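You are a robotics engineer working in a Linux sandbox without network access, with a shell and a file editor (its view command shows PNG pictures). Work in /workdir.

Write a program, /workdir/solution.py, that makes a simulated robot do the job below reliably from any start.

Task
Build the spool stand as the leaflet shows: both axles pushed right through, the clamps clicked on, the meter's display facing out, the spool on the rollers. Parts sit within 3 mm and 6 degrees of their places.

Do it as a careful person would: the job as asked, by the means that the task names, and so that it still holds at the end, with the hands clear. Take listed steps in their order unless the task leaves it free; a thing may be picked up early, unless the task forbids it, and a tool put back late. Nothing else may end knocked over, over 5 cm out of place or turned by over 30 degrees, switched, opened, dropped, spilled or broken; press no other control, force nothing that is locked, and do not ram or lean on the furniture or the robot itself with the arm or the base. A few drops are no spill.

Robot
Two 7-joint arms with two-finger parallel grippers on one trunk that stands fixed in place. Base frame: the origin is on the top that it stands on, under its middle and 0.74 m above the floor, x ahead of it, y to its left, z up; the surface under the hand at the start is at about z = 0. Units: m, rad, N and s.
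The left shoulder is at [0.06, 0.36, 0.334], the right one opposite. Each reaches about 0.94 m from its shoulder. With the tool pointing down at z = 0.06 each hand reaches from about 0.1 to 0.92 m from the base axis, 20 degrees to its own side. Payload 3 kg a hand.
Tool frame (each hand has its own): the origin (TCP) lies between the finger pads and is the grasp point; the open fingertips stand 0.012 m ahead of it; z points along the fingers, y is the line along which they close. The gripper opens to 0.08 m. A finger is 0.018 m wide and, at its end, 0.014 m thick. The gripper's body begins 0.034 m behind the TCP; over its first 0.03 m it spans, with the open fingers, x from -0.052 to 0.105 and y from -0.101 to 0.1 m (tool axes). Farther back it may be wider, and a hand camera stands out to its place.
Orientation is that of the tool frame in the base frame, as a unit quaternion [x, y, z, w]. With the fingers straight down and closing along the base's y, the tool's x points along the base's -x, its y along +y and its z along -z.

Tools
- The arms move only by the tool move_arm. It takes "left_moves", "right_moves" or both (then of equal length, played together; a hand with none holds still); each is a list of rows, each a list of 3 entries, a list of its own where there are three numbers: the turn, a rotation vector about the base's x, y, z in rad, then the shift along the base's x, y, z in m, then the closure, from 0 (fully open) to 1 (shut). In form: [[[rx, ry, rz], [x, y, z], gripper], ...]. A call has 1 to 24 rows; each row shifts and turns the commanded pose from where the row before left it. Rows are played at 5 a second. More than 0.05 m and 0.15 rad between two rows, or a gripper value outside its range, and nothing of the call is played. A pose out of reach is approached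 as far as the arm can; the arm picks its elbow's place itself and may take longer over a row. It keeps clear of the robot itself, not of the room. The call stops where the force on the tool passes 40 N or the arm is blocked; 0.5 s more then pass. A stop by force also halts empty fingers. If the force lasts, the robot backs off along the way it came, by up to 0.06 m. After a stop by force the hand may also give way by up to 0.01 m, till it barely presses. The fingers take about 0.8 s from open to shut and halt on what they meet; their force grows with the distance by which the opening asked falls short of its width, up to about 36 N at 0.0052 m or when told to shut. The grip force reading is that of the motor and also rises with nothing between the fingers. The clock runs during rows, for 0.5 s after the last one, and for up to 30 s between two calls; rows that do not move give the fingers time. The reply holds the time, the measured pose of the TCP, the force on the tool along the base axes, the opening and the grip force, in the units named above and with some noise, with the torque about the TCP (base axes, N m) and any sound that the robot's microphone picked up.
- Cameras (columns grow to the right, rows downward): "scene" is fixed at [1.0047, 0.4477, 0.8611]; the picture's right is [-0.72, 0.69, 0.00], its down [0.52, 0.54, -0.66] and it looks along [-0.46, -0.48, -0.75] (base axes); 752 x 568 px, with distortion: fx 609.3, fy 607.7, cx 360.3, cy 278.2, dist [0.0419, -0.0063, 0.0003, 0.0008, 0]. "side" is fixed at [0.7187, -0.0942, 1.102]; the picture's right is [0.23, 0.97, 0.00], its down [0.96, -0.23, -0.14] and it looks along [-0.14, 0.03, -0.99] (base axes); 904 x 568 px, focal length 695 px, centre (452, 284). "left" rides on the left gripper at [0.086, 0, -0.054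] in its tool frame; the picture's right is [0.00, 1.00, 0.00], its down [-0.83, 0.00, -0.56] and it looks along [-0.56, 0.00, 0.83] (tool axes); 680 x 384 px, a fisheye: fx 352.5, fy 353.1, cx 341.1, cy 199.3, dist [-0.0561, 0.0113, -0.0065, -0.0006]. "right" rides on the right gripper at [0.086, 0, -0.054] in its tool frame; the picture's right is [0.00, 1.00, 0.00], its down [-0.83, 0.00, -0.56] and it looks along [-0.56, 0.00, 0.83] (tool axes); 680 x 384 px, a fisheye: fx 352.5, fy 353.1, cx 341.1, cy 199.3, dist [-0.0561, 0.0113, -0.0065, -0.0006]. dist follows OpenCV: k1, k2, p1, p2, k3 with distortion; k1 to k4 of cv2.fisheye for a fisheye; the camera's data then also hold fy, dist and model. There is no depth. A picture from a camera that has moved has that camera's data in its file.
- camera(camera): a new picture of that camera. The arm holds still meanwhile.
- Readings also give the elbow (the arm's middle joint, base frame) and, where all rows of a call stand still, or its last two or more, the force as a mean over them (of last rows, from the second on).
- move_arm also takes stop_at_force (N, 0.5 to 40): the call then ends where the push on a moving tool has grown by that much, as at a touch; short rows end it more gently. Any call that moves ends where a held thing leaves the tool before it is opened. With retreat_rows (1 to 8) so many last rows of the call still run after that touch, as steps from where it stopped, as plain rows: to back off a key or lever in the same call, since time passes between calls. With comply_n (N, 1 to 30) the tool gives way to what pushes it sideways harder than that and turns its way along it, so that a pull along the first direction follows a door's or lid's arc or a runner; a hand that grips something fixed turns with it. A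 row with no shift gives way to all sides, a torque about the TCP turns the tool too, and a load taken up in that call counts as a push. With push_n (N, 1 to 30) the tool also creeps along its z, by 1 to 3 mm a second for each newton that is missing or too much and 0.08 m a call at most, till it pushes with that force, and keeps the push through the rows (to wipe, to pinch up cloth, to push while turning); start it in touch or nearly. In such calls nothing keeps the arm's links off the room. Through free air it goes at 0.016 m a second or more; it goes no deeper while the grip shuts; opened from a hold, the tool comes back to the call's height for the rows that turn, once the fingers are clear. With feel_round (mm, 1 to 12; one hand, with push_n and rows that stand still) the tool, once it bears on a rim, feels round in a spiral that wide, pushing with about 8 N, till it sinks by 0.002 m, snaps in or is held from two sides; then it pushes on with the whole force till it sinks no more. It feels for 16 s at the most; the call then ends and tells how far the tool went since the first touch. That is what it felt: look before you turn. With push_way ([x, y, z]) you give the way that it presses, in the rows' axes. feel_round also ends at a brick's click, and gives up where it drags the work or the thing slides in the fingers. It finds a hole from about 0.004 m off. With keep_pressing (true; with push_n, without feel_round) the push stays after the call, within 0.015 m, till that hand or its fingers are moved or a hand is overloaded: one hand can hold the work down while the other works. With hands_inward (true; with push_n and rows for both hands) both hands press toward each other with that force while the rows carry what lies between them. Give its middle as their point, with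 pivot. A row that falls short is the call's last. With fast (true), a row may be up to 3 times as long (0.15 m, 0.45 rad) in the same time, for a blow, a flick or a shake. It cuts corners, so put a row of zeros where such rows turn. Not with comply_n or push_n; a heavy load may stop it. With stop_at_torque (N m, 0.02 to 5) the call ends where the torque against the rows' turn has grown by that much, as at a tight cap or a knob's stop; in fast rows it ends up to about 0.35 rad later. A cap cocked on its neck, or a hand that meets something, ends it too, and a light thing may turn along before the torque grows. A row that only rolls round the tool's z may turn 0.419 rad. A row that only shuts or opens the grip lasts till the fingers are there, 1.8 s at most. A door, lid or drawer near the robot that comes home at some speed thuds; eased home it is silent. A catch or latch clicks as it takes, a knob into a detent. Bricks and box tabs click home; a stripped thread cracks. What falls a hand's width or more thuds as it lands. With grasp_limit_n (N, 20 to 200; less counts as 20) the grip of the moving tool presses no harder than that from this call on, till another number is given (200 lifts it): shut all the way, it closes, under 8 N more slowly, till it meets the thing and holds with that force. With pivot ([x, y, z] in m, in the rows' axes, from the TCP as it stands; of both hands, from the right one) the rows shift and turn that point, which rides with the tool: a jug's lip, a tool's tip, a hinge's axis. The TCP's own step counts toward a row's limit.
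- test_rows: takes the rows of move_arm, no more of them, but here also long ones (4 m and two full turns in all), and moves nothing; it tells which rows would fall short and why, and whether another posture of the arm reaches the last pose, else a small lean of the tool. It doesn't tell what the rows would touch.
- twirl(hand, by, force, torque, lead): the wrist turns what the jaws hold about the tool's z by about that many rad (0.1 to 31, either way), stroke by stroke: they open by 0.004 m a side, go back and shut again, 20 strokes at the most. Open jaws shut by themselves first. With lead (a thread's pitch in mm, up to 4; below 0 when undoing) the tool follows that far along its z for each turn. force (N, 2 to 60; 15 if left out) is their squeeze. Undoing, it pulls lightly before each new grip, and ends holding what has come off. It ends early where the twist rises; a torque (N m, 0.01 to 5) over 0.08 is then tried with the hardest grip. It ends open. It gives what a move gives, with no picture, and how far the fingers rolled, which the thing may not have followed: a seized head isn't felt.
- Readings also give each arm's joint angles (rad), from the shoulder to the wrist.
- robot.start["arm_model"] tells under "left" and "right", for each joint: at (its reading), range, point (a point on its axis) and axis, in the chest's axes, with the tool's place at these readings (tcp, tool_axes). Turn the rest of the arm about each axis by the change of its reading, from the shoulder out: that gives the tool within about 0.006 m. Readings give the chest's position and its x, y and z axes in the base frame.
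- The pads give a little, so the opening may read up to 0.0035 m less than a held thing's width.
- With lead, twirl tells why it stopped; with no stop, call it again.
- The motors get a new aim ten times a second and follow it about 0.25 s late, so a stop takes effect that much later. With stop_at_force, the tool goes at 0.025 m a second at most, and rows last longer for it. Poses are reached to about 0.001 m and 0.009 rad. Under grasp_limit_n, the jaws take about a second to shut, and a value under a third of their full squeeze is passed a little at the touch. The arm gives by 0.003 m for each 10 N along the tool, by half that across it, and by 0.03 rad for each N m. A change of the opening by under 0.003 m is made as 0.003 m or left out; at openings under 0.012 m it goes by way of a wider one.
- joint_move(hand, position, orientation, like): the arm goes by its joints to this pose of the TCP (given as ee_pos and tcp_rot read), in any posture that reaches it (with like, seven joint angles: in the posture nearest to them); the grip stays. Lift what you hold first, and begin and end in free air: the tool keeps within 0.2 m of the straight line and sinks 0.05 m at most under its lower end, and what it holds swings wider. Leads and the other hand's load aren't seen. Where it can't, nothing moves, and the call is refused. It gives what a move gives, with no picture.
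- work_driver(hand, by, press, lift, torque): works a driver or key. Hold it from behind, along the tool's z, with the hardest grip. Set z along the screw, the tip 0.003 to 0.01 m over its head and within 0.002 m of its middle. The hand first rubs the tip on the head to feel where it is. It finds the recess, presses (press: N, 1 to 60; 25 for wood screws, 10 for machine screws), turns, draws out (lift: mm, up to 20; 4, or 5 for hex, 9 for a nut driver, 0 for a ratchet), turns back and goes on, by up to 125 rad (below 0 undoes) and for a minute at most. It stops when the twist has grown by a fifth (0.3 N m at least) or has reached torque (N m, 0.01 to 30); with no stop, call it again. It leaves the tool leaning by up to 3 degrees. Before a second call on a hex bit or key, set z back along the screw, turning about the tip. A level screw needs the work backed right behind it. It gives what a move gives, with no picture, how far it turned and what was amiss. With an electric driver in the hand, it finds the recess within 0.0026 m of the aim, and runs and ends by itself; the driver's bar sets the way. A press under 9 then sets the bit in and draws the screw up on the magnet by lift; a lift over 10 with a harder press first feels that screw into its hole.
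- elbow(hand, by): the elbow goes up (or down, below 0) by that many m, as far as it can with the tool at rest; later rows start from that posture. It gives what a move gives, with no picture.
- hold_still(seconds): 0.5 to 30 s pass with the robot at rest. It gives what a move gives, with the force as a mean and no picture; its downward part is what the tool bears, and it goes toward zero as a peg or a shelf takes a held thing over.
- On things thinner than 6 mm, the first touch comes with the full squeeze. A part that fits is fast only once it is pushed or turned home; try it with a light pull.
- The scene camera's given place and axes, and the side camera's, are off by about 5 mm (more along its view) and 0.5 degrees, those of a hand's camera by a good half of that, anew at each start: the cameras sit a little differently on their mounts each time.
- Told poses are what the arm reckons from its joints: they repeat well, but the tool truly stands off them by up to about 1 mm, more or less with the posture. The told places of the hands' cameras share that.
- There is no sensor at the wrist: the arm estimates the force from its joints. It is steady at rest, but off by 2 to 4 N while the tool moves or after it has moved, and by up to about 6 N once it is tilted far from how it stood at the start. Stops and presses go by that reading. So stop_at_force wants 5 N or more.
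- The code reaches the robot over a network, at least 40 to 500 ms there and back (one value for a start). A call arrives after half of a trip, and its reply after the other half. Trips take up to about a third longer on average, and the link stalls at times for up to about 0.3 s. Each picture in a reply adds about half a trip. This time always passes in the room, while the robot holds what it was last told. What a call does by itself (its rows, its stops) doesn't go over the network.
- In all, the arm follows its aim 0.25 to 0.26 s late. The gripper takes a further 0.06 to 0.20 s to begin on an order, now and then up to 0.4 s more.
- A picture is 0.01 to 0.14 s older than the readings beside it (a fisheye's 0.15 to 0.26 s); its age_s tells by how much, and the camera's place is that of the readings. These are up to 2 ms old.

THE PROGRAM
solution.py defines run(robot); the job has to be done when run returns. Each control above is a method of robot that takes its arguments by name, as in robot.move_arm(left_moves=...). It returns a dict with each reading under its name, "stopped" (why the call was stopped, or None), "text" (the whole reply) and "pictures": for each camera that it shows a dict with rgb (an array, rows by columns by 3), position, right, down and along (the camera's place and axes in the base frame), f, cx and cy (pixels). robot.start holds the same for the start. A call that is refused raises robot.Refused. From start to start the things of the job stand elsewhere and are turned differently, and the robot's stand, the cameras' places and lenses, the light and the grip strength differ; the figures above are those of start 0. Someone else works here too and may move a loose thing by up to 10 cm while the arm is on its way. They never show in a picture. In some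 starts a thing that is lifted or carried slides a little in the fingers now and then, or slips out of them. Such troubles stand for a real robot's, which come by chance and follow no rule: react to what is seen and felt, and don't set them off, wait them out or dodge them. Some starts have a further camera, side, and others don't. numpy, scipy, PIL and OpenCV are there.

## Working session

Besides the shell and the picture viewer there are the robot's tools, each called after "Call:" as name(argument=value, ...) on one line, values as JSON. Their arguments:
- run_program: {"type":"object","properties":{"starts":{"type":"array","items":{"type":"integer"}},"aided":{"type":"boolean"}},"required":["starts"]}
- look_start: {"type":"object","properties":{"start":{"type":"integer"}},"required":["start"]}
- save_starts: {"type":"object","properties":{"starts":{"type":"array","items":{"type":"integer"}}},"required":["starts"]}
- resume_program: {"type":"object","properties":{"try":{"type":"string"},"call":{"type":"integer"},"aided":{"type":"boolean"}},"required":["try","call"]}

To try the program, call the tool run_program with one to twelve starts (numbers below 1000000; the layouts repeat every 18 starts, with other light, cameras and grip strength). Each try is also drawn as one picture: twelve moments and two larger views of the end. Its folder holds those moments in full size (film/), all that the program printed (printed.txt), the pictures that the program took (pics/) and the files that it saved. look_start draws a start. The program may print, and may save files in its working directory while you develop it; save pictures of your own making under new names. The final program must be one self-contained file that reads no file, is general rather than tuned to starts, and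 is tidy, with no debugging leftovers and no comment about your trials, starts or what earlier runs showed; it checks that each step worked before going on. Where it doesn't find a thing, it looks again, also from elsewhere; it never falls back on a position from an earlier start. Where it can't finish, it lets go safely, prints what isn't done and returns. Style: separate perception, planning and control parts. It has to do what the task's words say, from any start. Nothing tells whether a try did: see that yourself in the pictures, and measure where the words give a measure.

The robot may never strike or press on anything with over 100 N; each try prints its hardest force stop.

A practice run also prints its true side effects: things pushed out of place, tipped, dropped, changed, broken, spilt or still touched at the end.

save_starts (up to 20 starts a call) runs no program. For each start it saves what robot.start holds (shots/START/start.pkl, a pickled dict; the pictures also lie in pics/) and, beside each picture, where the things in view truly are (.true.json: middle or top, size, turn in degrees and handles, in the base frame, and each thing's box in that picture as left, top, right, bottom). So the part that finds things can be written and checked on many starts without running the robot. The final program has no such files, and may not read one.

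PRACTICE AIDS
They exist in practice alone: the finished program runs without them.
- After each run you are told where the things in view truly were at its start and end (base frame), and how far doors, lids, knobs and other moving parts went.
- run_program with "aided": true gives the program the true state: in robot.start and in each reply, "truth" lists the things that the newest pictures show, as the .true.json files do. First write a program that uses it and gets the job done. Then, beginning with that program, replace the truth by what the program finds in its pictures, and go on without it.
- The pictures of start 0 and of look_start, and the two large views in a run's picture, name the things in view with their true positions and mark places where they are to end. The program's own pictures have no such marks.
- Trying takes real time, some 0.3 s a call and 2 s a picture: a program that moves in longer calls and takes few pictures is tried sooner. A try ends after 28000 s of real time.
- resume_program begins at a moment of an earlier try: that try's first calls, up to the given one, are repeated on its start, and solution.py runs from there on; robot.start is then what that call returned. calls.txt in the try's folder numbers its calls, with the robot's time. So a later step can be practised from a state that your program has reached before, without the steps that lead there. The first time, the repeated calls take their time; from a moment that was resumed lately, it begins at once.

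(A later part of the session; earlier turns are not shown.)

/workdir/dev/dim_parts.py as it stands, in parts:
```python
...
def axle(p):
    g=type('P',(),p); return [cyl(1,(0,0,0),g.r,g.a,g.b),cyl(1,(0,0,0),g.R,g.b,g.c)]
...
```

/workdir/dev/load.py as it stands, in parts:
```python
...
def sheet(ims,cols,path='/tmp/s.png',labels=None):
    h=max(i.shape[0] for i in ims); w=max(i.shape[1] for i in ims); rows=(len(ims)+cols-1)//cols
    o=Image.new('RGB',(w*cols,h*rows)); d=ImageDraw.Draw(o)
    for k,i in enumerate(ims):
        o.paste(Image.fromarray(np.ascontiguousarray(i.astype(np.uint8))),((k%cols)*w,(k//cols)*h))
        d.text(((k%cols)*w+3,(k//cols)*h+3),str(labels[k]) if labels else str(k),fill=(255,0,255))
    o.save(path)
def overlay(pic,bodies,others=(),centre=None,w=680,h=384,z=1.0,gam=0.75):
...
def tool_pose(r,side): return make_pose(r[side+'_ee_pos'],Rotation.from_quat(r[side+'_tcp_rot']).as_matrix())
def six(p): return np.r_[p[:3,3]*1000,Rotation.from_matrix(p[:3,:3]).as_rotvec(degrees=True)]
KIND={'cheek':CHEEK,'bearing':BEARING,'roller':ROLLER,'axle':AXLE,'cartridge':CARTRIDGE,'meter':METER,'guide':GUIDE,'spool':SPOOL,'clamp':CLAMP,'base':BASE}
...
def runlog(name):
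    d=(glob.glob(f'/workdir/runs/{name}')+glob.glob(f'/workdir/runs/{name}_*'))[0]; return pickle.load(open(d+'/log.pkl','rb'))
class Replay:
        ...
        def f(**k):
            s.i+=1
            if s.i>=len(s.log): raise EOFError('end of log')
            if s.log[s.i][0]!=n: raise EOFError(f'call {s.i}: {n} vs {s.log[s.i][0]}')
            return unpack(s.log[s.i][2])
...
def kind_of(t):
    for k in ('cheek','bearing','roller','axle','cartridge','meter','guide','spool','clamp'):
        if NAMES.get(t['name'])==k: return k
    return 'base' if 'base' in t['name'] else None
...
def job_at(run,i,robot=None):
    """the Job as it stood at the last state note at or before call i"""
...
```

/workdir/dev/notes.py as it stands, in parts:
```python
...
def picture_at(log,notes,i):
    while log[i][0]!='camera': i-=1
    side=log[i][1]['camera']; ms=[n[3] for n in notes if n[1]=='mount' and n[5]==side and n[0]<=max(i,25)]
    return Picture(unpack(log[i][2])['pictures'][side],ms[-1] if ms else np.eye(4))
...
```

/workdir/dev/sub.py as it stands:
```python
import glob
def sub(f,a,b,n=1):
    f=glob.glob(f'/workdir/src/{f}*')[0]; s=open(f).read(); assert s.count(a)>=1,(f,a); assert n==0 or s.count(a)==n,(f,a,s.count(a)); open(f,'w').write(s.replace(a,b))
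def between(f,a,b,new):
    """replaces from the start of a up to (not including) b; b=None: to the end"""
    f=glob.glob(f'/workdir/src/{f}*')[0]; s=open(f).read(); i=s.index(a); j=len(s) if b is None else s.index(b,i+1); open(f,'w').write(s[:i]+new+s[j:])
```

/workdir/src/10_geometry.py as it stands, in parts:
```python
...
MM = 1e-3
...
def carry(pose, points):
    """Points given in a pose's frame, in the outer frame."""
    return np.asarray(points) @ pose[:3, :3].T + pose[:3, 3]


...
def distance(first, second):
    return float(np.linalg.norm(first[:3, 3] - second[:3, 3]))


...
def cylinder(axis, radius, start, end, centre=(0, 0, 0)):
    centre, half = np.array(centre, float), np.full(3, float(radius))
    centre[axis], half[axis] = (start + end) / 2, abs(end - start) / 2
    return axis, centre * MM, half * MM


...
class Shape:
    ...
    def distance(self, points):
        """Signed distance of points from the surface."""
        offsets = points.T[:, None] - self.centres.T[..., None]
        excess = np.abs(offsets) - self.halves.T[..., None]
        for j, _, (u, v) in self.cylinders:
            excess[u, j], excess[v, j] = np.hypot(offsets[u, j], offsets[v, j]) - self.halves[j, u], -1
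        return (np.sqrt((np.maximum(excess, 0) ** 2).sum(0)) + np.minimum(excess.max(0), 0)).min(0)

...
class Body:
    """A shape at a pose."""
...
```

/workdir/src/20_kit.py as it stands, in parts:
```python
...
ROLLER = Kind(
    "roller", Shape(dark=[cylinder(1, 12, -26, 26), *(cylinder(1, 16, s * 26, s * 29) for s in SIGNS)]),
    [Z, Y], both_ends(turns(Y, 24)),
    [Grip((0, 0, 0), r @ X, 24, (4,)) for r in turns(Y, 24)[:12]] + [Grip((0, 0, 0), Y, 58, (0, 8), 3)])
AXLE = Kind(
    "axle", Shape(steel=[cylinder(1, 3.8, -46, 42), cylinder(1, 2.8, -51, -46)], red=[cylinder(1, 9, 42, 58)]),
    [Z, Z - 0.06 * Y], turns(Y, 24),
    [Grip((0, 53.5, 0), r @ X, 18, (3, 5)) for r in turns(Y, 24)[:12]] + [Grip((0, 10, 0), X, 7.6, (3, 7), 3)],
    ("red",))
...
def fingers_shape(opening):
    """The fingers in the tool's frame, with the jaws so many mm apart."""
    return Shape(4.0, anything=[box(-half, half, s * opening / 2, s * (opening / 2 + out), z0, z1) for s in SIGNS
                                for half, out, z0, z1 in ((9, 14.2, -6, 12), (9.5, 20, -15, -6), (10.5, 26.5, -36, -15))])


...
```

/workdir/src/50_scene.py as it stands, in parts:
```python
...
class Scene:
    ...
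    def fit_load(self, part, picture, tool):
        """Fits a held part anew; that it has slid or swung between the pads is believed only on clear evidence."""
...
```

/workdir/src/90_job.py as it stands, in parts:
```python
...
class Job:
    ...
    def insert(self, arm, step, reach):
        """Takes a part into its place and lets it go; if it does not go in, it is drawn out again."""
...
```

```bash
cd /workdir; export OMP_NUM_THREADS=1; python dev/notes.py 022_start3 -p 228,236,249,252; python - <<'E'
import sys; sys.path.insert(0,'dev')
from load import *
log,notes=runlog('022_start3')
for i in (225,228,236,249,252,254):
    for t in log[i][2]['truth']:
        if kind_of(t) in('axle','cheek','base'): print(i,t)
for n in notes:
    if n[1]=='stand' and 230<n[0]<255: print(n[0],six(n[3]))
E
```

```text
225 {'name': 'side cheek', 'centre': [0.5, -0.046, 0.037], 'size': [0.012, 0.12, 0.037], 'yaw': 90.0, 'tilt': 0, 'foot_top_z': [0.018, 0.055]}
225 {'name': 'side cheek', 'centre': [0.5, 0.026, 0.037], 'size': [0.012, 0.12, 0.037], 'yaw': 90.0, 'tilt': 0, 'foot_top_z': [0.018, 0.055]}
225 {'name': 'knobbed axle', 'centre': [0.594, 0.221, 0.021], 'size': [0.018, 0.018, 0.109], 'yaw': 0.0, 'tilt': 90, 'foot_top_z': [0.01, 0.031]}
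225 {'name': 'knobbed axle', 'centre': [0.534, 0.221, 0.021], 'size': [0.018, 0.018, 0.109], 'yaw': 0.0, 'tilt': 90, 'foot_top_z': [0.01, 0.031]}
228 {'name': 'side cheek', 'centre': [0.5, -0.046, 0.037], 'size': [0.012, 0.12, 0.037], 'yaw': 90.0, 'tilt': 0, 'foot_top_z': [0.018, 0.055]}
228 {'name': 'side cheek', 'centre': [0.5, 0.026, 0.037], 'size': [0.012, 0.12, 0.037], 'yaw': 90.0, 'tilt': 0, 'foot_top_z': [0.018, 0.055]}
228 {'name': 'knobbed axle', 'centre': [0.594, 0.221, 0.021], 'size': [0.018, 0.018, 0.109], 'yaw': 0.0, 'tilt': 90, 'foot_top_z': [0.01, 0.031]}
228 {'name': 'knobbed axle', 'centre': [0.534, 0.221, 0.021], 'size': [0.018, 0.018, 0.109], 'yaw': 0.0, 'tilt': 90, 'foot_top_z': [0.01, 0.031]}
236 {'name': 'side cheek', 'centre': [0.5, -0.046, 0.037], 'size': [0.012, 0.12, 0.037], 'yaw': 90.0, 'tilt': 0, 'foot_top_z': [0.018, 0.055]}
236 {'name': 'side cheek', 'centre': [0.5, 0.026, 0.037], 'size': [0.012, 0.12, 0.037], 'yaw': 90.0, 'tilt': 0, 'foot_top_z': [0.018, 0.055]}
236 {'name': 'knobbed axle', 'centre': [0.594, 0.221, 0.021], 'size': [0.018, 0.018, 0.109], 'yaw': 0.0, 'tilt': 90, 'foot_top_z': [0.01, 0.031]}
236 {'name': 'knobbed axle', 'centre': [0.456, -0.007, 0.086], 'size': [0.018, 0.018, 0.109], 'yaw': 19.0, 'tilt': 86, 'foot_top_z': [0.072, 0.1]}
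249 {'name': 'side cheek', 'centre': [0.5, -0.046, 0.037], 'size': [0.012, 0.12, 0.037], 'yaw': 90.0, 'tilt': 2, 'foot_top_z': [0.018, 0.055]}
249 {'name': 'side cheek', 'centre': [0.5, 0.026, 0.037], 'size': [0.012, 0.12, 0.037], 'yaw': 90.0, 'tilt': 0, 'foot_top_z': [0.018, 0.055]}
249 {'name': 'knobbed axle', 'centre': [0.594, 0.221, 0.021], 'size': [0.018, 0.018, 0.109], 'yaw': 0.0, 'tilt': 90, 'foot_top_z': [0.01, 0.031]}
249 {'name': 'knobbed axle', 'centre': [0.461, -0.004, 0.053], 'size': [0.018, 0.018, 0.109], 'yaw': 11.0, 'tilt': 88, 'foot_top_z': [0.041, 0.066]}
252 {'name': 'side cheek', 'centre': [0.5, -0.046, 0.037], 'size': [0.012, 0.12, 0.037], 'yaw': 90.0, 'tilt': 0, 'foot_top_z': [0.018, 0.055]}
252 {'name': 'side cheek', 'centre': [0.5, 0.026, 0.037], 'size': [0.012, 0.12, 0.037], 'yaw': 90.0, 'tilt': 0, 'foot_top_z': [0.018, 0.055]}
252 {'name': 'knobbed axle', 'centre': [0.594, 0.221, 0.021], 'size': [0.018, 0.018, 0.109], 'yaw': 0.0, 'tilt': 90, 'foot_top_z': [0.01, 0.031]}
252 {'name': 'knobbed axle', 'centre': [0.46, -0.003, 0.051], 'size': [0.018, 0.018, 0.109], 'yaw': 0.0, 'tilt': 90, 'foot_top_z': [0.041, 0.062]}
254 {'name': 'side cheek', 'centre': [0.5, -0.046, 0.037], 'size': [0.012, 0.12, 0.037], 'yaw': 90.0, 'tilt': 0, 'foot_top_z': [0.018, 0.055]}
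254 {'name': 'side cheek', 'centre': [0.5, 0.026, 0.037], 'size': [0.012, 0.12, 0.037], 'yaw': 90.0, 'tilt': 0, 'foot_top_z': [0.018, 0.055]}
254 {'name': 'knobbed axle', 'centre': [0.594, 0.221, 0.021], 'size': [0.018, 0.018, 0.109], 'yaw': 0.0, 'tilt': 90, 'foot_top_z': [0.01, 0.031]}
254 {'name': 'knobbed axle', 'centre': [0.46, -0.003, 0.051], 'size': [0.018, 0.018, 0.109], 'yaw': 0.0, 'tilt': 90, 'foot_top_z': [0.041, 0.062]}
236 [500.37 -10.87   9.19   0.21   0.21   0.23]
244 [500.04 -10.8    9.17   0.12   0.22   0.1 ]
249 [500.26 -11.45   9.64  -0.01   0.     0.27]
252 [500.05 -10.68   9.1   -0.02   0.1    0.07]
```

View /tmp/s.png

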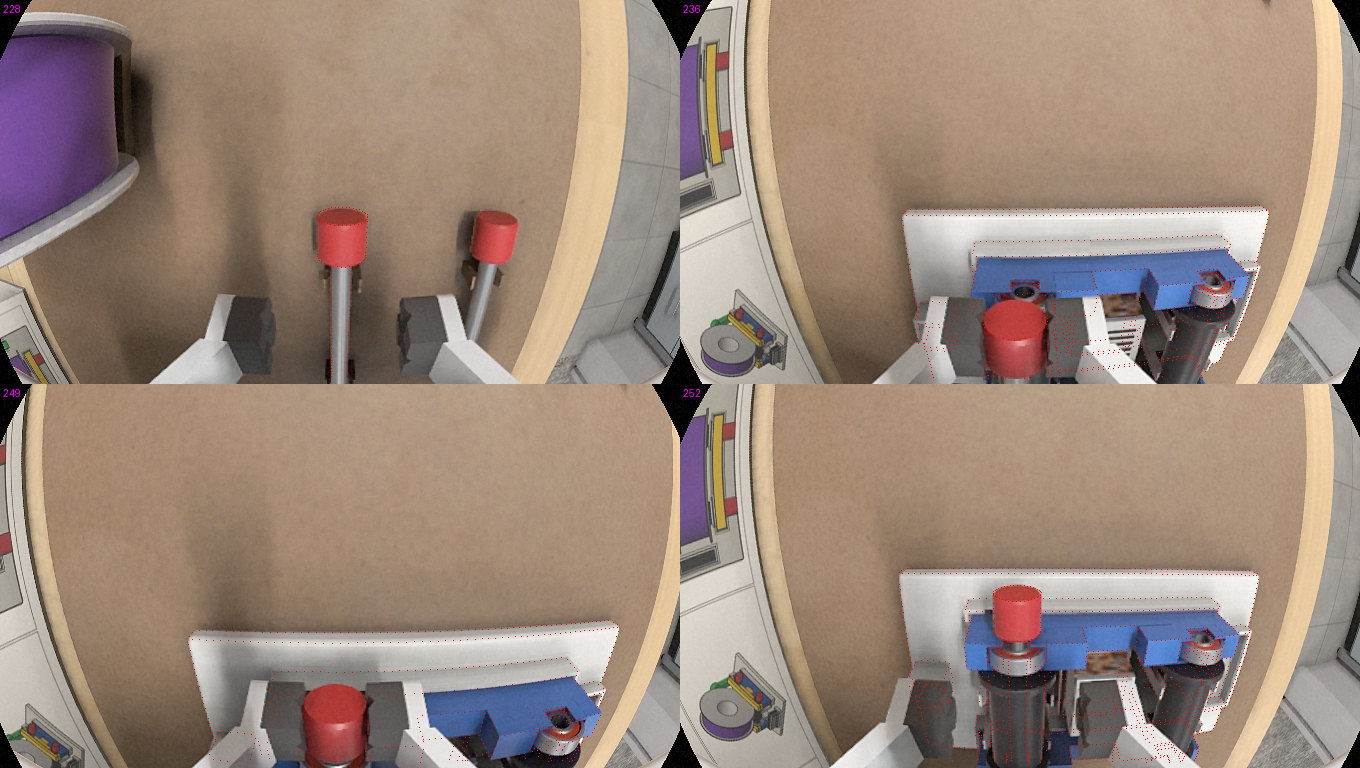

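```bash
cd /workdir; export OMP_NUM_THREADS=1; python - <<'E'
import sys; sys.path.insert(0,'dev')
from load import *
from notes import picture_at
ims=[];labs=[]
for run,i in (('022_start3',236),('022_start0',267)):
    log,notes=runlog(run); pic=picture_at(log,notes,i)
    n=[n for n in notes if n[0]==i and n[1]=='held'][0]
    for pose,l in ((n[5],'before'),(n[3],'fit')):
        ims.append(overlay(pic,[Body(AXLE.shape,pose)],centre=carry(n[5],(0,.05,0)),z=4,w=600,h=450)); labs.append(f'{run} {l}')
sheet(ims,2,labels=labs)
E
```

```text
(no output)
```

View /tmp/s.png

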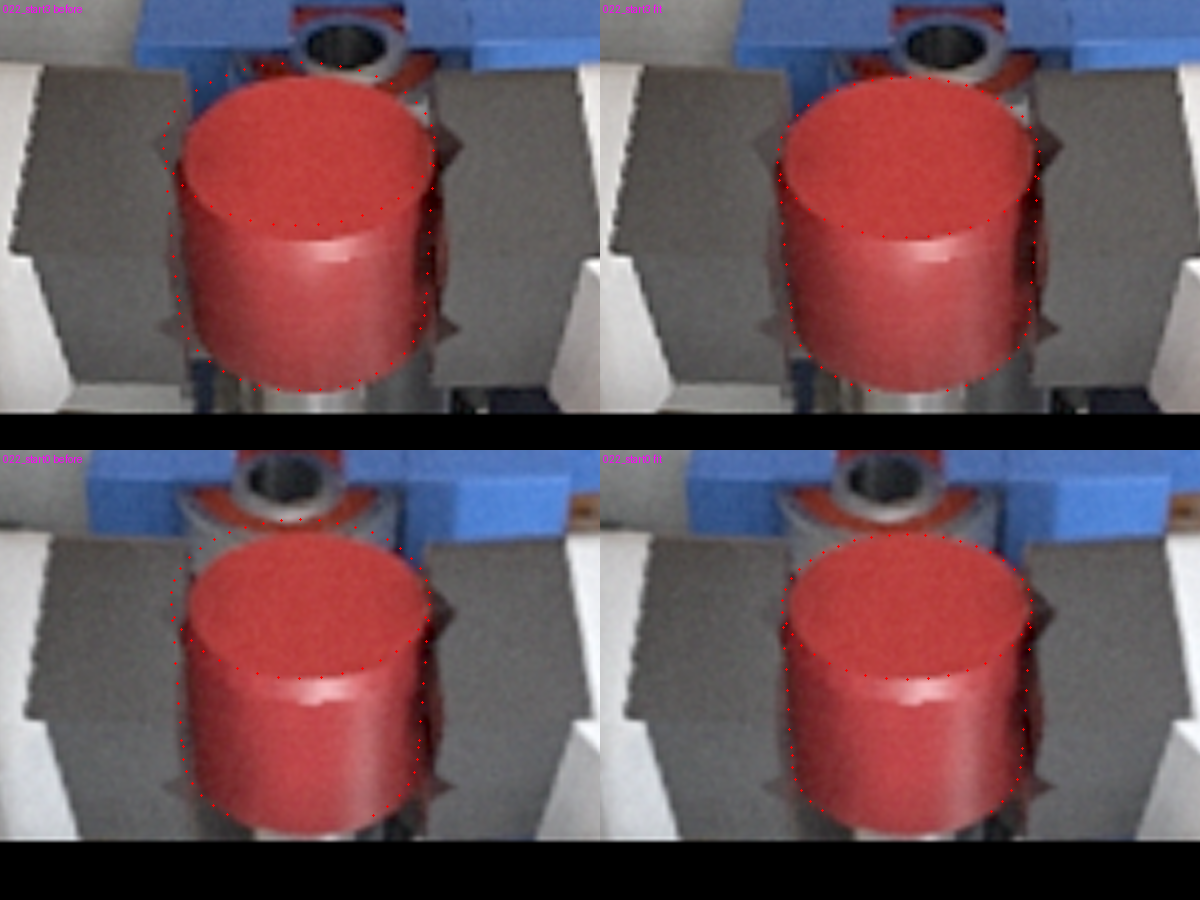

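```bash
cd /workdir; export OMP_NUM_THREADS=1; ls runs; python - <<'E'
import sys; sys.path.insert(0,'dev')
from load import *
for run in ('021_start4','022_start0','022_start3'):
    log,notes=runlog(run); last=None
    for i,(m,k,r) in enumerate(log):
        if m=='move_arm': last=r
        if m=='camera':
            for t in r.get('truth') or []:
                if kind_of(t)=='axle' and t['centre'][2]>0.03 and abs(t['centre'][1])<0.2:
                    s=k['camera']; T=tool_pose(last,s)
                    print(run,i,s,t['centre'],t['tilt'],'tool',np.round(T[:3,3]*1000),'x',np.round(T[:3,0],2),'w',last[s+'_grip_width'])
E
```

```text
003_start0
004_start0
005_start0
006_start0
007_start0
008_start0
009_start0
010_start0
011_start0
012_start0
013_start0
014_start0
015_start0
015_start1
015_start10
015_start11
015_start12
015_start14
015_start16
015_start2
015_start3
015_start6
015_start8
015_start9
016_start0
017_start0
018_start0
019_start0
020_start0
020_start4
021_start0
021_start4
022_start0
022_start3
021_start4 245 left [0.495, -0.146, 0.209] 163 tool [ 498. -142.  205.] x [ 0.32  0.12 -0.94] w 0.0065
021_start4 248 right [0.495, -0.146, 0.209] 163 tool [ 517. -201.  170.] x [-0.25  0.13  0.96] w 0.0296
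021_start4 258 right [0.462, -0.005, 0.083] 89 tool [462.  44.  88.] x [-0.01 -1.    0.  ] w 0.0164
021_start4 264 right [0.46, -0.006, 0.052] 90 tool [460.  43.  56.] x [-0.   -1.    0.01] w 0.0164
021_start4 267 right [0.46, -0.006, 0.051] 90 tool [460.  42. 100.] x [-0.   -1.    0.01] w 0.0364
021_start4 270 left [0.46, -0.006, 0.051] 90 tool [502. 218. 199.] x [-0.97 -0.01 -0.26] w 0.0187
021_start4 272 left [0.46, -0.006, 0.051] 90 tool [593. 270.  69.] x [0.01 1.   0.  ] w 0.0356
021_start4 280 left [0.538, -0.007, 0.089] 90 tool [538.  42.  92.] x [0.01 1.   0.  ] w 0.0164
021_start4 280 left [0.46, -0.006, 0.051] 90 tool [538.  42.  92.] x [0.01 1.   0.  ] w 0.0164
021_start4 288 left [0.541, -0.007, 0.054] 90 tool [541.  42.  56.] x [0.01 1.   0.  ] w 0.0164
021_start4 288 left [0.46, -0.006, 0.052] 90 tool [541.  42.  56.] x [0.01 1.   0.  ] w 0.0164
021_start4 291 left [0.54, -0.006, 0.051] 90 tool [542.  43. 101.] x [0.01 1.   0.  ] w 0.0286
021_start4 291 left [0.46, -0.005, 0.051] 90 tool [542.  43. 101.] x [0.01 1.   0.  ] w 0.0286
021_start4 295 right [0.54, -0.006, 0.051] 90 tool [ 433. -321.  220.] x [-0.79 -0.45  0.42] w 0.0364
021_start4 295 right [0.46, -0.005, 0.051] 90 tool [ 433. -321.  220.] x [-0.79 -0.45  0.42] w 0.0364
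021_start4 302 right [0.54, -0.006, 0.051] 90 tool [ 448. -310.  193.] x [-0.36 -0.61  0.71] w 0.0364
021_start4 302 right [0.46, -0.005, 0.051] 90 tool [ 448. -310.  193.] x [-0.36 -0.61  0.71] w 0.0364
021_start4 304 right [0.54, -0.006, 0.051] 90 tool [ 395. -406.   79.] x [-1.    0.01 -0.  ] w 0.0304
021_start4 304 right [0.46, -0.005, 0.051] 90 tool [ 395. -406.   79.] x [-1.    0.01 -0.  ] w 0.0304
021_start4 311 right [0.54, -0.006, 0.051] 90 tool [500.  27.  96.] x [-1.    0.01 -0.  ] w 0.0112
021_start4 311 right [0.46, -0.005, 0.051] 90 tool [500.  27.  96.] x [-1.    0.01 -0.  ] w 0.0112
021_start4 317 right [0.54, -0.006, 0.051] 90 tool [499.  26.  97.] x [-1. -0. -0.] w 0.0112
021_start4 317 right [0.46, -0.005, 0.051] 90 tool [499.  26.  97.] x [-1. -0. -0.] w 0.0112
021_start4 322 right [0.54, -0.006, 0.051] 90 tool [500.  25.  96.] x [-1.   -0.01 -0.  ] w 0.0112
021_start4 322 right [0.46, -0.005, 0.051] 90 tool [500.  25.  96.] x [-1.   -0.01 -0.  ] w 0.0112
021_start4 327 right [0.54, -0.006, 0.051] 90 tool [501.  26.  73.] x [-1.   -0.01 -0.  ] w 0.0112
021_start4 327 right [0.46, -0.005, 0.051] 90 tool [501.  26.  73.] x [-1.   -0.01 -0.  ] w 0.0112
021_start4 330 right [0.54, -0.006, 0.051] 90 tool [501.  26. 117.] x [-1.   -0.01 -0.  ] w 0.0302
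021_start4 330 right [0.46, -0.005, 0.051] 90 tool [501.  26. 117.] x [-1.   -0.01 -0.  ] w 0.0302
021_start4 334 left [0.54, -0.006, 0.051] 90 tool [ 395. -251.  203.] x [ 0.    0.97 -0.26] w 0.0286
021_start4 334 left [0.46, -0.005, 0.051] 90 tool [ 395. -251.  203.] x [ 0.    0.97 -0.26] w 0.0286
021_start4 336 left [0.54, -0.006, 0.051] 90 tool [ 395. -342.   79.] x [ 1.   -0.01  0.  ] w 0.0286
021_start4 336 left [0.46, -0.005, 0.051] 90 tool [ 395. -342.   79.] x [ 1.   -0.01  0.  ] w 0.0286
021_start4 343 left [0.54, -0.006, 0.051] 90 tool [499. -46.  96.] x [ 1.   -0.01  0.  ] w 0.0114
021_start4 343 left [0.46, -0.005, 0.051] 90 tool [499. -46.  96.] x [ 1.   -0.01  0.  ] w 0.0114
021_start4 350 left [0.541, -0.006, 0.051] 90 tool [500. -47.  67.] x [ 1.   -0.01  0.  ] w 0.0114
021_start4 350 left [0.46, -0.005, 0.051] 90 tool [500. -47.  67.] x [ 1.   -0.01  0.  ] w 0.0114
021_start4 353 left [0.541, -0.006, 0.051] 90 tool [501. -47. 111.] x [ 1.   -0.01  0.  ] w 0.0304
021_start4 353 left [0.46, -0.005, 0.051] 90 tool [501. -47. 111.] x [ 1.   -0.01  0.  ] w 0.0304
021_start4 355 left [0.541, -0.006, 0.051] 90 tool [ 498. -136.  214.] x [ 0.97 -0.   -0.26] w 0.0304
021_start4 355 left [0.46, -0.005, 0.051] 90 tool [ 498. -136.  214.] x [ 0.97 -0.   -0.26] w 0.0304
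021_start4 357 left [0.541, -0.006, 0.051] 90 tool [ 416. -136.  120.] x [0.03 1.   0.  ] w 0.0304
021_start4 357 left [0.46, -0.005, 0.051] 90 tool [ 416. -136.  120.] x [0.03 1.   0.  ] w 0.0304
021_start4 366 right [0.541, -0.006, 0.051] 90 tool [456. -32. 214.] x [-0.79 -0.45  0.43] w 0.0302
021_start4 366 right [0.46, -0.005, 0.051] 90 tool [456. -32. 214.] x [-0.79 -0.45  0.43] w 0.0302
021_start4 369 left [0.541, -0.006, 0.051] 90 tool [471.  35. 192.] x [ 0.48  0.84 -0.26] w 0.0
021_start4 369 left [0.46, -0.005, 0.051] 90 tool [471.  35. 192.] x [ 0.48  0.84 -0.26] w 0.0
021_start4 371 left [0.541, -0.006, 0.051] 90 tool [ 497. -111.  187.] x [ 0.97 -0.   -0.26] w 0.0
021_start4 371 left [0.46, -0.005, 0.051] 90 tool [ 497. -111.  187.] x [ 0.97 -0.   -0.26] w 0.0
021_start4 373 left [0.541, -0.006, 0.051] 90 tool [ 418. -138.   66.] x [0.02 0.99 0.17] w 0.0299
021_start4 373 left [0.46, -0.005, 0.051] 90 tool [ 418. -138.   66.] x [0.02 0.99 0.17] w 0.0299
021_start4 381 left [0.541, -0.006, 0.051] 90 tool [ 500. -110.  188.] x [ 0.96  0.   -0.26] w 0.0299
021_start4 381 left [0.46, -0.005, 0.051] 90 tool [ 500. -110.  188.] x [ 0.96  0.   -0.26] w 0.0299
021_start4 383 left [0.541, -0.006, 0.051] 90 tool [ 420. -137.   68.] x [0.02 0.98 0.17] w 0.0299
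021_start4 383 left [0.46, -0.005, 0.051] 90 tool [ 420. -137.   68.] x [0.02 0.98 0.17] w 0.0299
021_start4 392 left [0.54, -0.006, 0.051] 90 tool [ 499. -110.  187.] x [ 0.97 -0.   -0.26] w 0.0299
021_start4 392 left [0.46, -0.005, 0.051] 90 tool [ 499. -110.  187.] x [ 0.97 -0.   -0.26] w 0.0299
021_start4 394 left [0.54, -0.006, 0.051] 90 tool [ 419. -139.   67.] x [0.02 0.99 0.17] w 0.0299
021_start4 394 left [0.46, -0.005, 0.051] 90 tool [ 419. -139.   67.] x [0.02 0.99 0.17] w 0.0299
021_start4 402 left [0.54, -0.006, 0.051] 90 tool [ 498. -110.  187.] x [ 0.97 -0.   -0.26] w 0.0299
021_start4 402 left [0.46, -0.005, 0.051] 90 tool [ 498. -110.  187.] x [ 0.97 -0.   -0.26] w 0.0299
021_start4 404 left [0.54, -0.006, 0.051] 90 tool [ 418. -138.   67.] x [0.02 0.98 0.17] w 0.0299
021_start4 404 left [0.46, -0.005, 0.051] 90 tool [ 418. -138.   67.] x [0.02 0.98 0.17] w 0.0299
021_start4 412 left [0.54, -0.006, 0.051] 90 tool [ 498. -110.  187.] x [ 0.97  0.   -0.26] w 0.0299
021_start4 412 left [0.46, -0.005, 0.051] 90 tool [ 498. -110.  187.] x [ 0.97  0.   -0.26] w 0.0299
021_start4 414 left [0.54, -0.006, 0.051] 90 tool [ 418. -137.   67.] x [0.02 0.98 0.17] w 0.0299
021_start4 414 left [0.46, -0.005, 0.051] 90 tool [ 418. -137.   67.] x [0.02 0.98 0.17] w 0.0299
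022_start0 267 left [0.461, -0.007, 0.093] 90 tool [461.  40.  98.] x [-0.    0.97  0.26] w 0.0168
022_start0 274 left [0.46, -0.004, 0.054] 87 tool [460.  43.  61.] x [-0.    0.95  0.3 ] w 0.0168
022_start0 277 left [0.459, -0.003, 0.051] 90 tool [460.  30. 104.] x [-0.    0.95  0.3 ] w 0.0359
022_start0 279 left [0.459, -0.003, 0.051] 90 tool [375.  -5. 225.] x [-0.97  0.   -0.26] w 0.0359
022_start0 284 right [0.459, -0.003, 0.051] 90 tool [462.  42.  96.] x [ 0.04 -1.   -0.05] w 0.0359
022_start0 291 right [0.461, -0.007, 0.089] 90 tool [462.  42.  92.] x [-0. -1. -0.] w 0.0164
022_start0 298 right [0.46, -0.007, 0.09] 89 tool [460.  41.  95.] x [-0. -1.  0.] w 0.0164
022_start0 304 right [0.46, -0.007, 0.091] 88 tool [460.  41.  96.] x [-0. -1. -0.] w 0.0164
022_start3 236 left [0.456, -0.007, 0.086] 86 tool [456.  41.  94.] x [0.   0.97 0.26] w 0.0167
022_start3 244 left [0.46, -0.004, 0.091] 86 tool [459.  44.  99.] x [-0.01  0.97  0.26] w 0.0167
022_start3 249 left [0.461, -0.004, 0.053] 88 tool [461.  44.  60.] x [-0.    0.97  0.25] w 0.0167
022_start3 252 left [0.46, -0.003, 0.051] 90 tool [460.  33. 103.] x [-0.    0.97  0.25] w 0.0357
022_start3 254 left [0.46, -0.003, 0.051] 90 tool [372.  -6. 226.] x [-0.97  0.   -0.26] w 0.0357
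022_start3 259 right [0.46, -0.003, 0.051] 90 tool [458.  46.  97.] x [ 0.05 -1.    0.  ] w 0.0357
022_start3 267 right [0.462, -0.006, 0.091] 90 tool [461.  44.  92.] x [ 0.01 -1.    0.  ] w 0.0167
022_start3 277 right [0.461, -0.008, 0.093] 90 tool [461.  42.  94.] x [-0. -1.  0.] w 0.0167
022_start3 283 right [0.459, -0.008, 0.093] 90 tool [459.  42.  94.] x [-0.   -1.    0.01] w 0.0167
```

```bash
cd /workdir; export OMP_NUM_THREADS=1
cat > dev/inhand.py <<'E'
"""inhand.py KIND RUN.. : refits every held picture with the present code; errors against the truth"""
import sys; sys.path.insert(0,'/workdir/dev')
from load import *
from notes import picture_at, truth_err
def cases(kinds,runs):
    for run in runs:
        log,notes=runlog(run)
        for n in notes:
            if n[1]=='held' and (n[2] in kinds or kinds==['all']):
                i=n[0]; side=log[i][1]['camera']; r=[c[2] for c in log[:i] if c[0]!='camera'][-1]; tool=tool_pose(r,side)
                pic=picture_at(log,notes,i); pic.screens=[Body(fingers_shape(round(r[side+'_grip_width']/MM)),tool)]
                job,_=job_at(run,i); s=job.scene; k=KIND[n[2]]
                part=next((p for p in s.parts if p.held),None) or min([p for p in s.parts if p.kind is k and not p.step],key=lambda p:distance(p.pose,n[5]))
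                part.pose=n[5].copy(); part.shape=k.shape
                T=[t for t in log[i][2].get('truth') or [] if kind_of(t)==n[2]]
                yield run,i,log,s,part,pic,tool,n,min(T,key=lambda t:np.linalg.norm(part.middle-t['centre'])) if T else None
def tilt_of(part): return np.degrees(np.arccos(np.clip(part.pose[2,1] if part.kind in (AXLE,ROLLER) else part.pose[2,2],-1,1)))
if __name__=='__main__':
    import load
    for run,i,log,s,part,pic,tool,n,t in cases(sys.argv[1].split(','),sys.argv[2:]):
        if t is None: continue
        fits=[]; load.NOTE=lambda what,p,pose,a,b: fits.append((what,a,b))
        e0=(part.middle-t['centre'])*1000; t0=tilt_of(part); s.fit_load(part,pic,tool); e=(part.middle-t['centre'])*1000
        print(run[-9:],i,n[2][:5],'x.y %.0f'%tool[1,0],'before',np.round(e0,1),'%.1f'%t0,'after',np.round(e,1),'%.1f'%tilt_of(part),'true',t['tilt'],'h',fits[-1][1],' '.join('%.2f'%f[1] for f in fits[:-1]))
E
python dev/inhand.py axle 022_start0 022_start3 2>&1 | tail -20
python - <<'E'
import sys; sys.path.insert(0,'dev')
from sub import *
sub('20','red=[cylinder(1, 9, 42, 58)]),','\n                  red=[cylinder(1, 9, 42.6, 57.4), cylinder(1, 8.4, 42, 58)]),')
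sub('20','cylinder(1, 2.8, -51, -46)], \n','cylinder(1, 2.8, -51, -46)],\n')
E
echo; python dev/inhand.py axle 022_start0 022_start3 2>&1 | tail -20
```

```text
22_start0 267 axle x.y 1 before [ 0.4 -0.9  0.1] 90.0 after [ 0.9 -3.6  0.3] 92.7 true 90 h 2 0.69 0.81 0.94 0.97
22_start0 274 axle x.y 1 before [ 0.3 -3.5 -0.3] 90.1 after [ 0.8 -3.3 -1.1] 90.1 true 87 h 0 0.89 0.86 0.86 0.83
22_start0 291 axle x.y -1 before [ 1.  -1.1  0.2] 90.0 after [ 0.7 -0.8  0.5] 89.9 true 90 h 0 0.20 0.25 0.23 0.22
22_start0 298 axle x.y -1 before [-0.3 -1.5  2.6] 90.2 after [-0.8 -1.4  2. ] 90.2 true 89 h 0 0.19 0.19 0.22 0.21
22_start0 304 axle x.y -1 before [-0.2 -1.3  1.6] 90.0 after [-0.5 -1.3  1.9] 90.1 true 88 h 0 0.20 0.19 0.18 0.20
22_start3 236 axle x.y 1 before [-0.1 -0.3  3.9] 89.9 after [ 0.4 -3.2  1.6] 89.8 true 86 h 0 0.91 0.93 0.95 0.96
22_start3 244 axle x.y 1 before [-0.5 -3.   1.7] 90.0 after [-0.3 -3.8  1.1] 89.8 true 86 h 0 0.95 0.98 0.98 0.98
22_start3 249 axle x.y 1 before [-0.2 -3.9 -0. ] 90.1 after [-0.1 -3.8 -0.2] 90.2 true 88 h 0 0.95 0.95 0.95 0.95
22_start3 267 axle x.y -1 before [-0.6 -0.1 -1.7] 90.0 after [-0.8 -0.7 -0.6] 89.8 true 90 h 0 0.25 0.26 0.26 0.24
22_start3 277 axle x.y -1 before [-0.4 -0.1 -0.2] 89.9 after [-0.9 -0.3 -0.1] 89.8 true 90 h 0 0.20 0.20 0.20 0.22
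22_start3 283 axle x.y -1 before [-0.5 -0.4 -0.2] 90.3 after [-1.  -0.4 -0.2] 90.3 true 90 h 0 0.19 0.19 0.19 0.23

22_start0 267 axle x.y 1 before [ 0.4 -0.9  0.1] 90.0 after [ 1.  -1.4  0.5] 90.1 true 90 h 0 0.80 0.80 0.80 0.80
22_start0 274 axle x.y 1 before [ 0.3 -3.5 -0.3] 90.1 after [ 0.9 -1.5  0.9] 89.9 true 87 h 0 0.67 0.73 0.74 0.76
22_start0 291 axle x.y -1 before [ 1.  -1.1  0.2] 90.0 after [ 0.7 -0.7  0.9] 90.0 true 90 h 0 0.21 0.26 0.24 0.26
22_start0 298 axle x.y -1 before [-0.3 -1.5  2.6] 90.2 after [-0.8 -2.5  2.6] 90.1 true 89 h 0 0.22 0.20 0.20 0.21
22_start0 304 axle x.y -1 before [-0.2 -1.3  1.6] 90.0 after [-0.5 -2.5  2.6] 90.0 true 88 h 0 0.20 0.20 0.20 0.20
22_start3 236 axle x.y 1 before [-0.1 -0.3  3.9] 89.9 after [ 0.5 -1.3  3.8] 90.0 true 86 h 0 0.73 0.76 0.82 0.82
22_start3 244 axle x.y 1 before [-0.5 -3.   1.7] 90.0 after [-0.3 -1.6  3.4] 90.1 true 86 h 0 0.79 0.78 0.82 0.82
22_start3 249 axle x.y 1 before [-0.2 -3.9 -0. ] 90.1 after [-0.1 -1.6  2.1] 89.9 true 88 h 0 0.77 0.77 0.76 0.76
22_start3 267 axle x.y -1 before [-0.6 -0.1 -1.7] 90.0 after [-0.9 -0.3 -0.3] 90.0 true 90 h 0 0.23 0.24 0.29 0.30
22_start3 277 axle x.y -1 before [-0.4 -0.1 -0.2] 89.9 after [-0.9 -0.1  0.2] 89.9 true 90 h 0 0.17 0.17 0.17 0.18
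22_start3 283 axle x.y -1 before [-0.5 -0.4 -0.2] 90.3 after [-0.9 -0.2  0.1] 90.3 true 90 h 0 0.18 0.18 0.18 0.18
```

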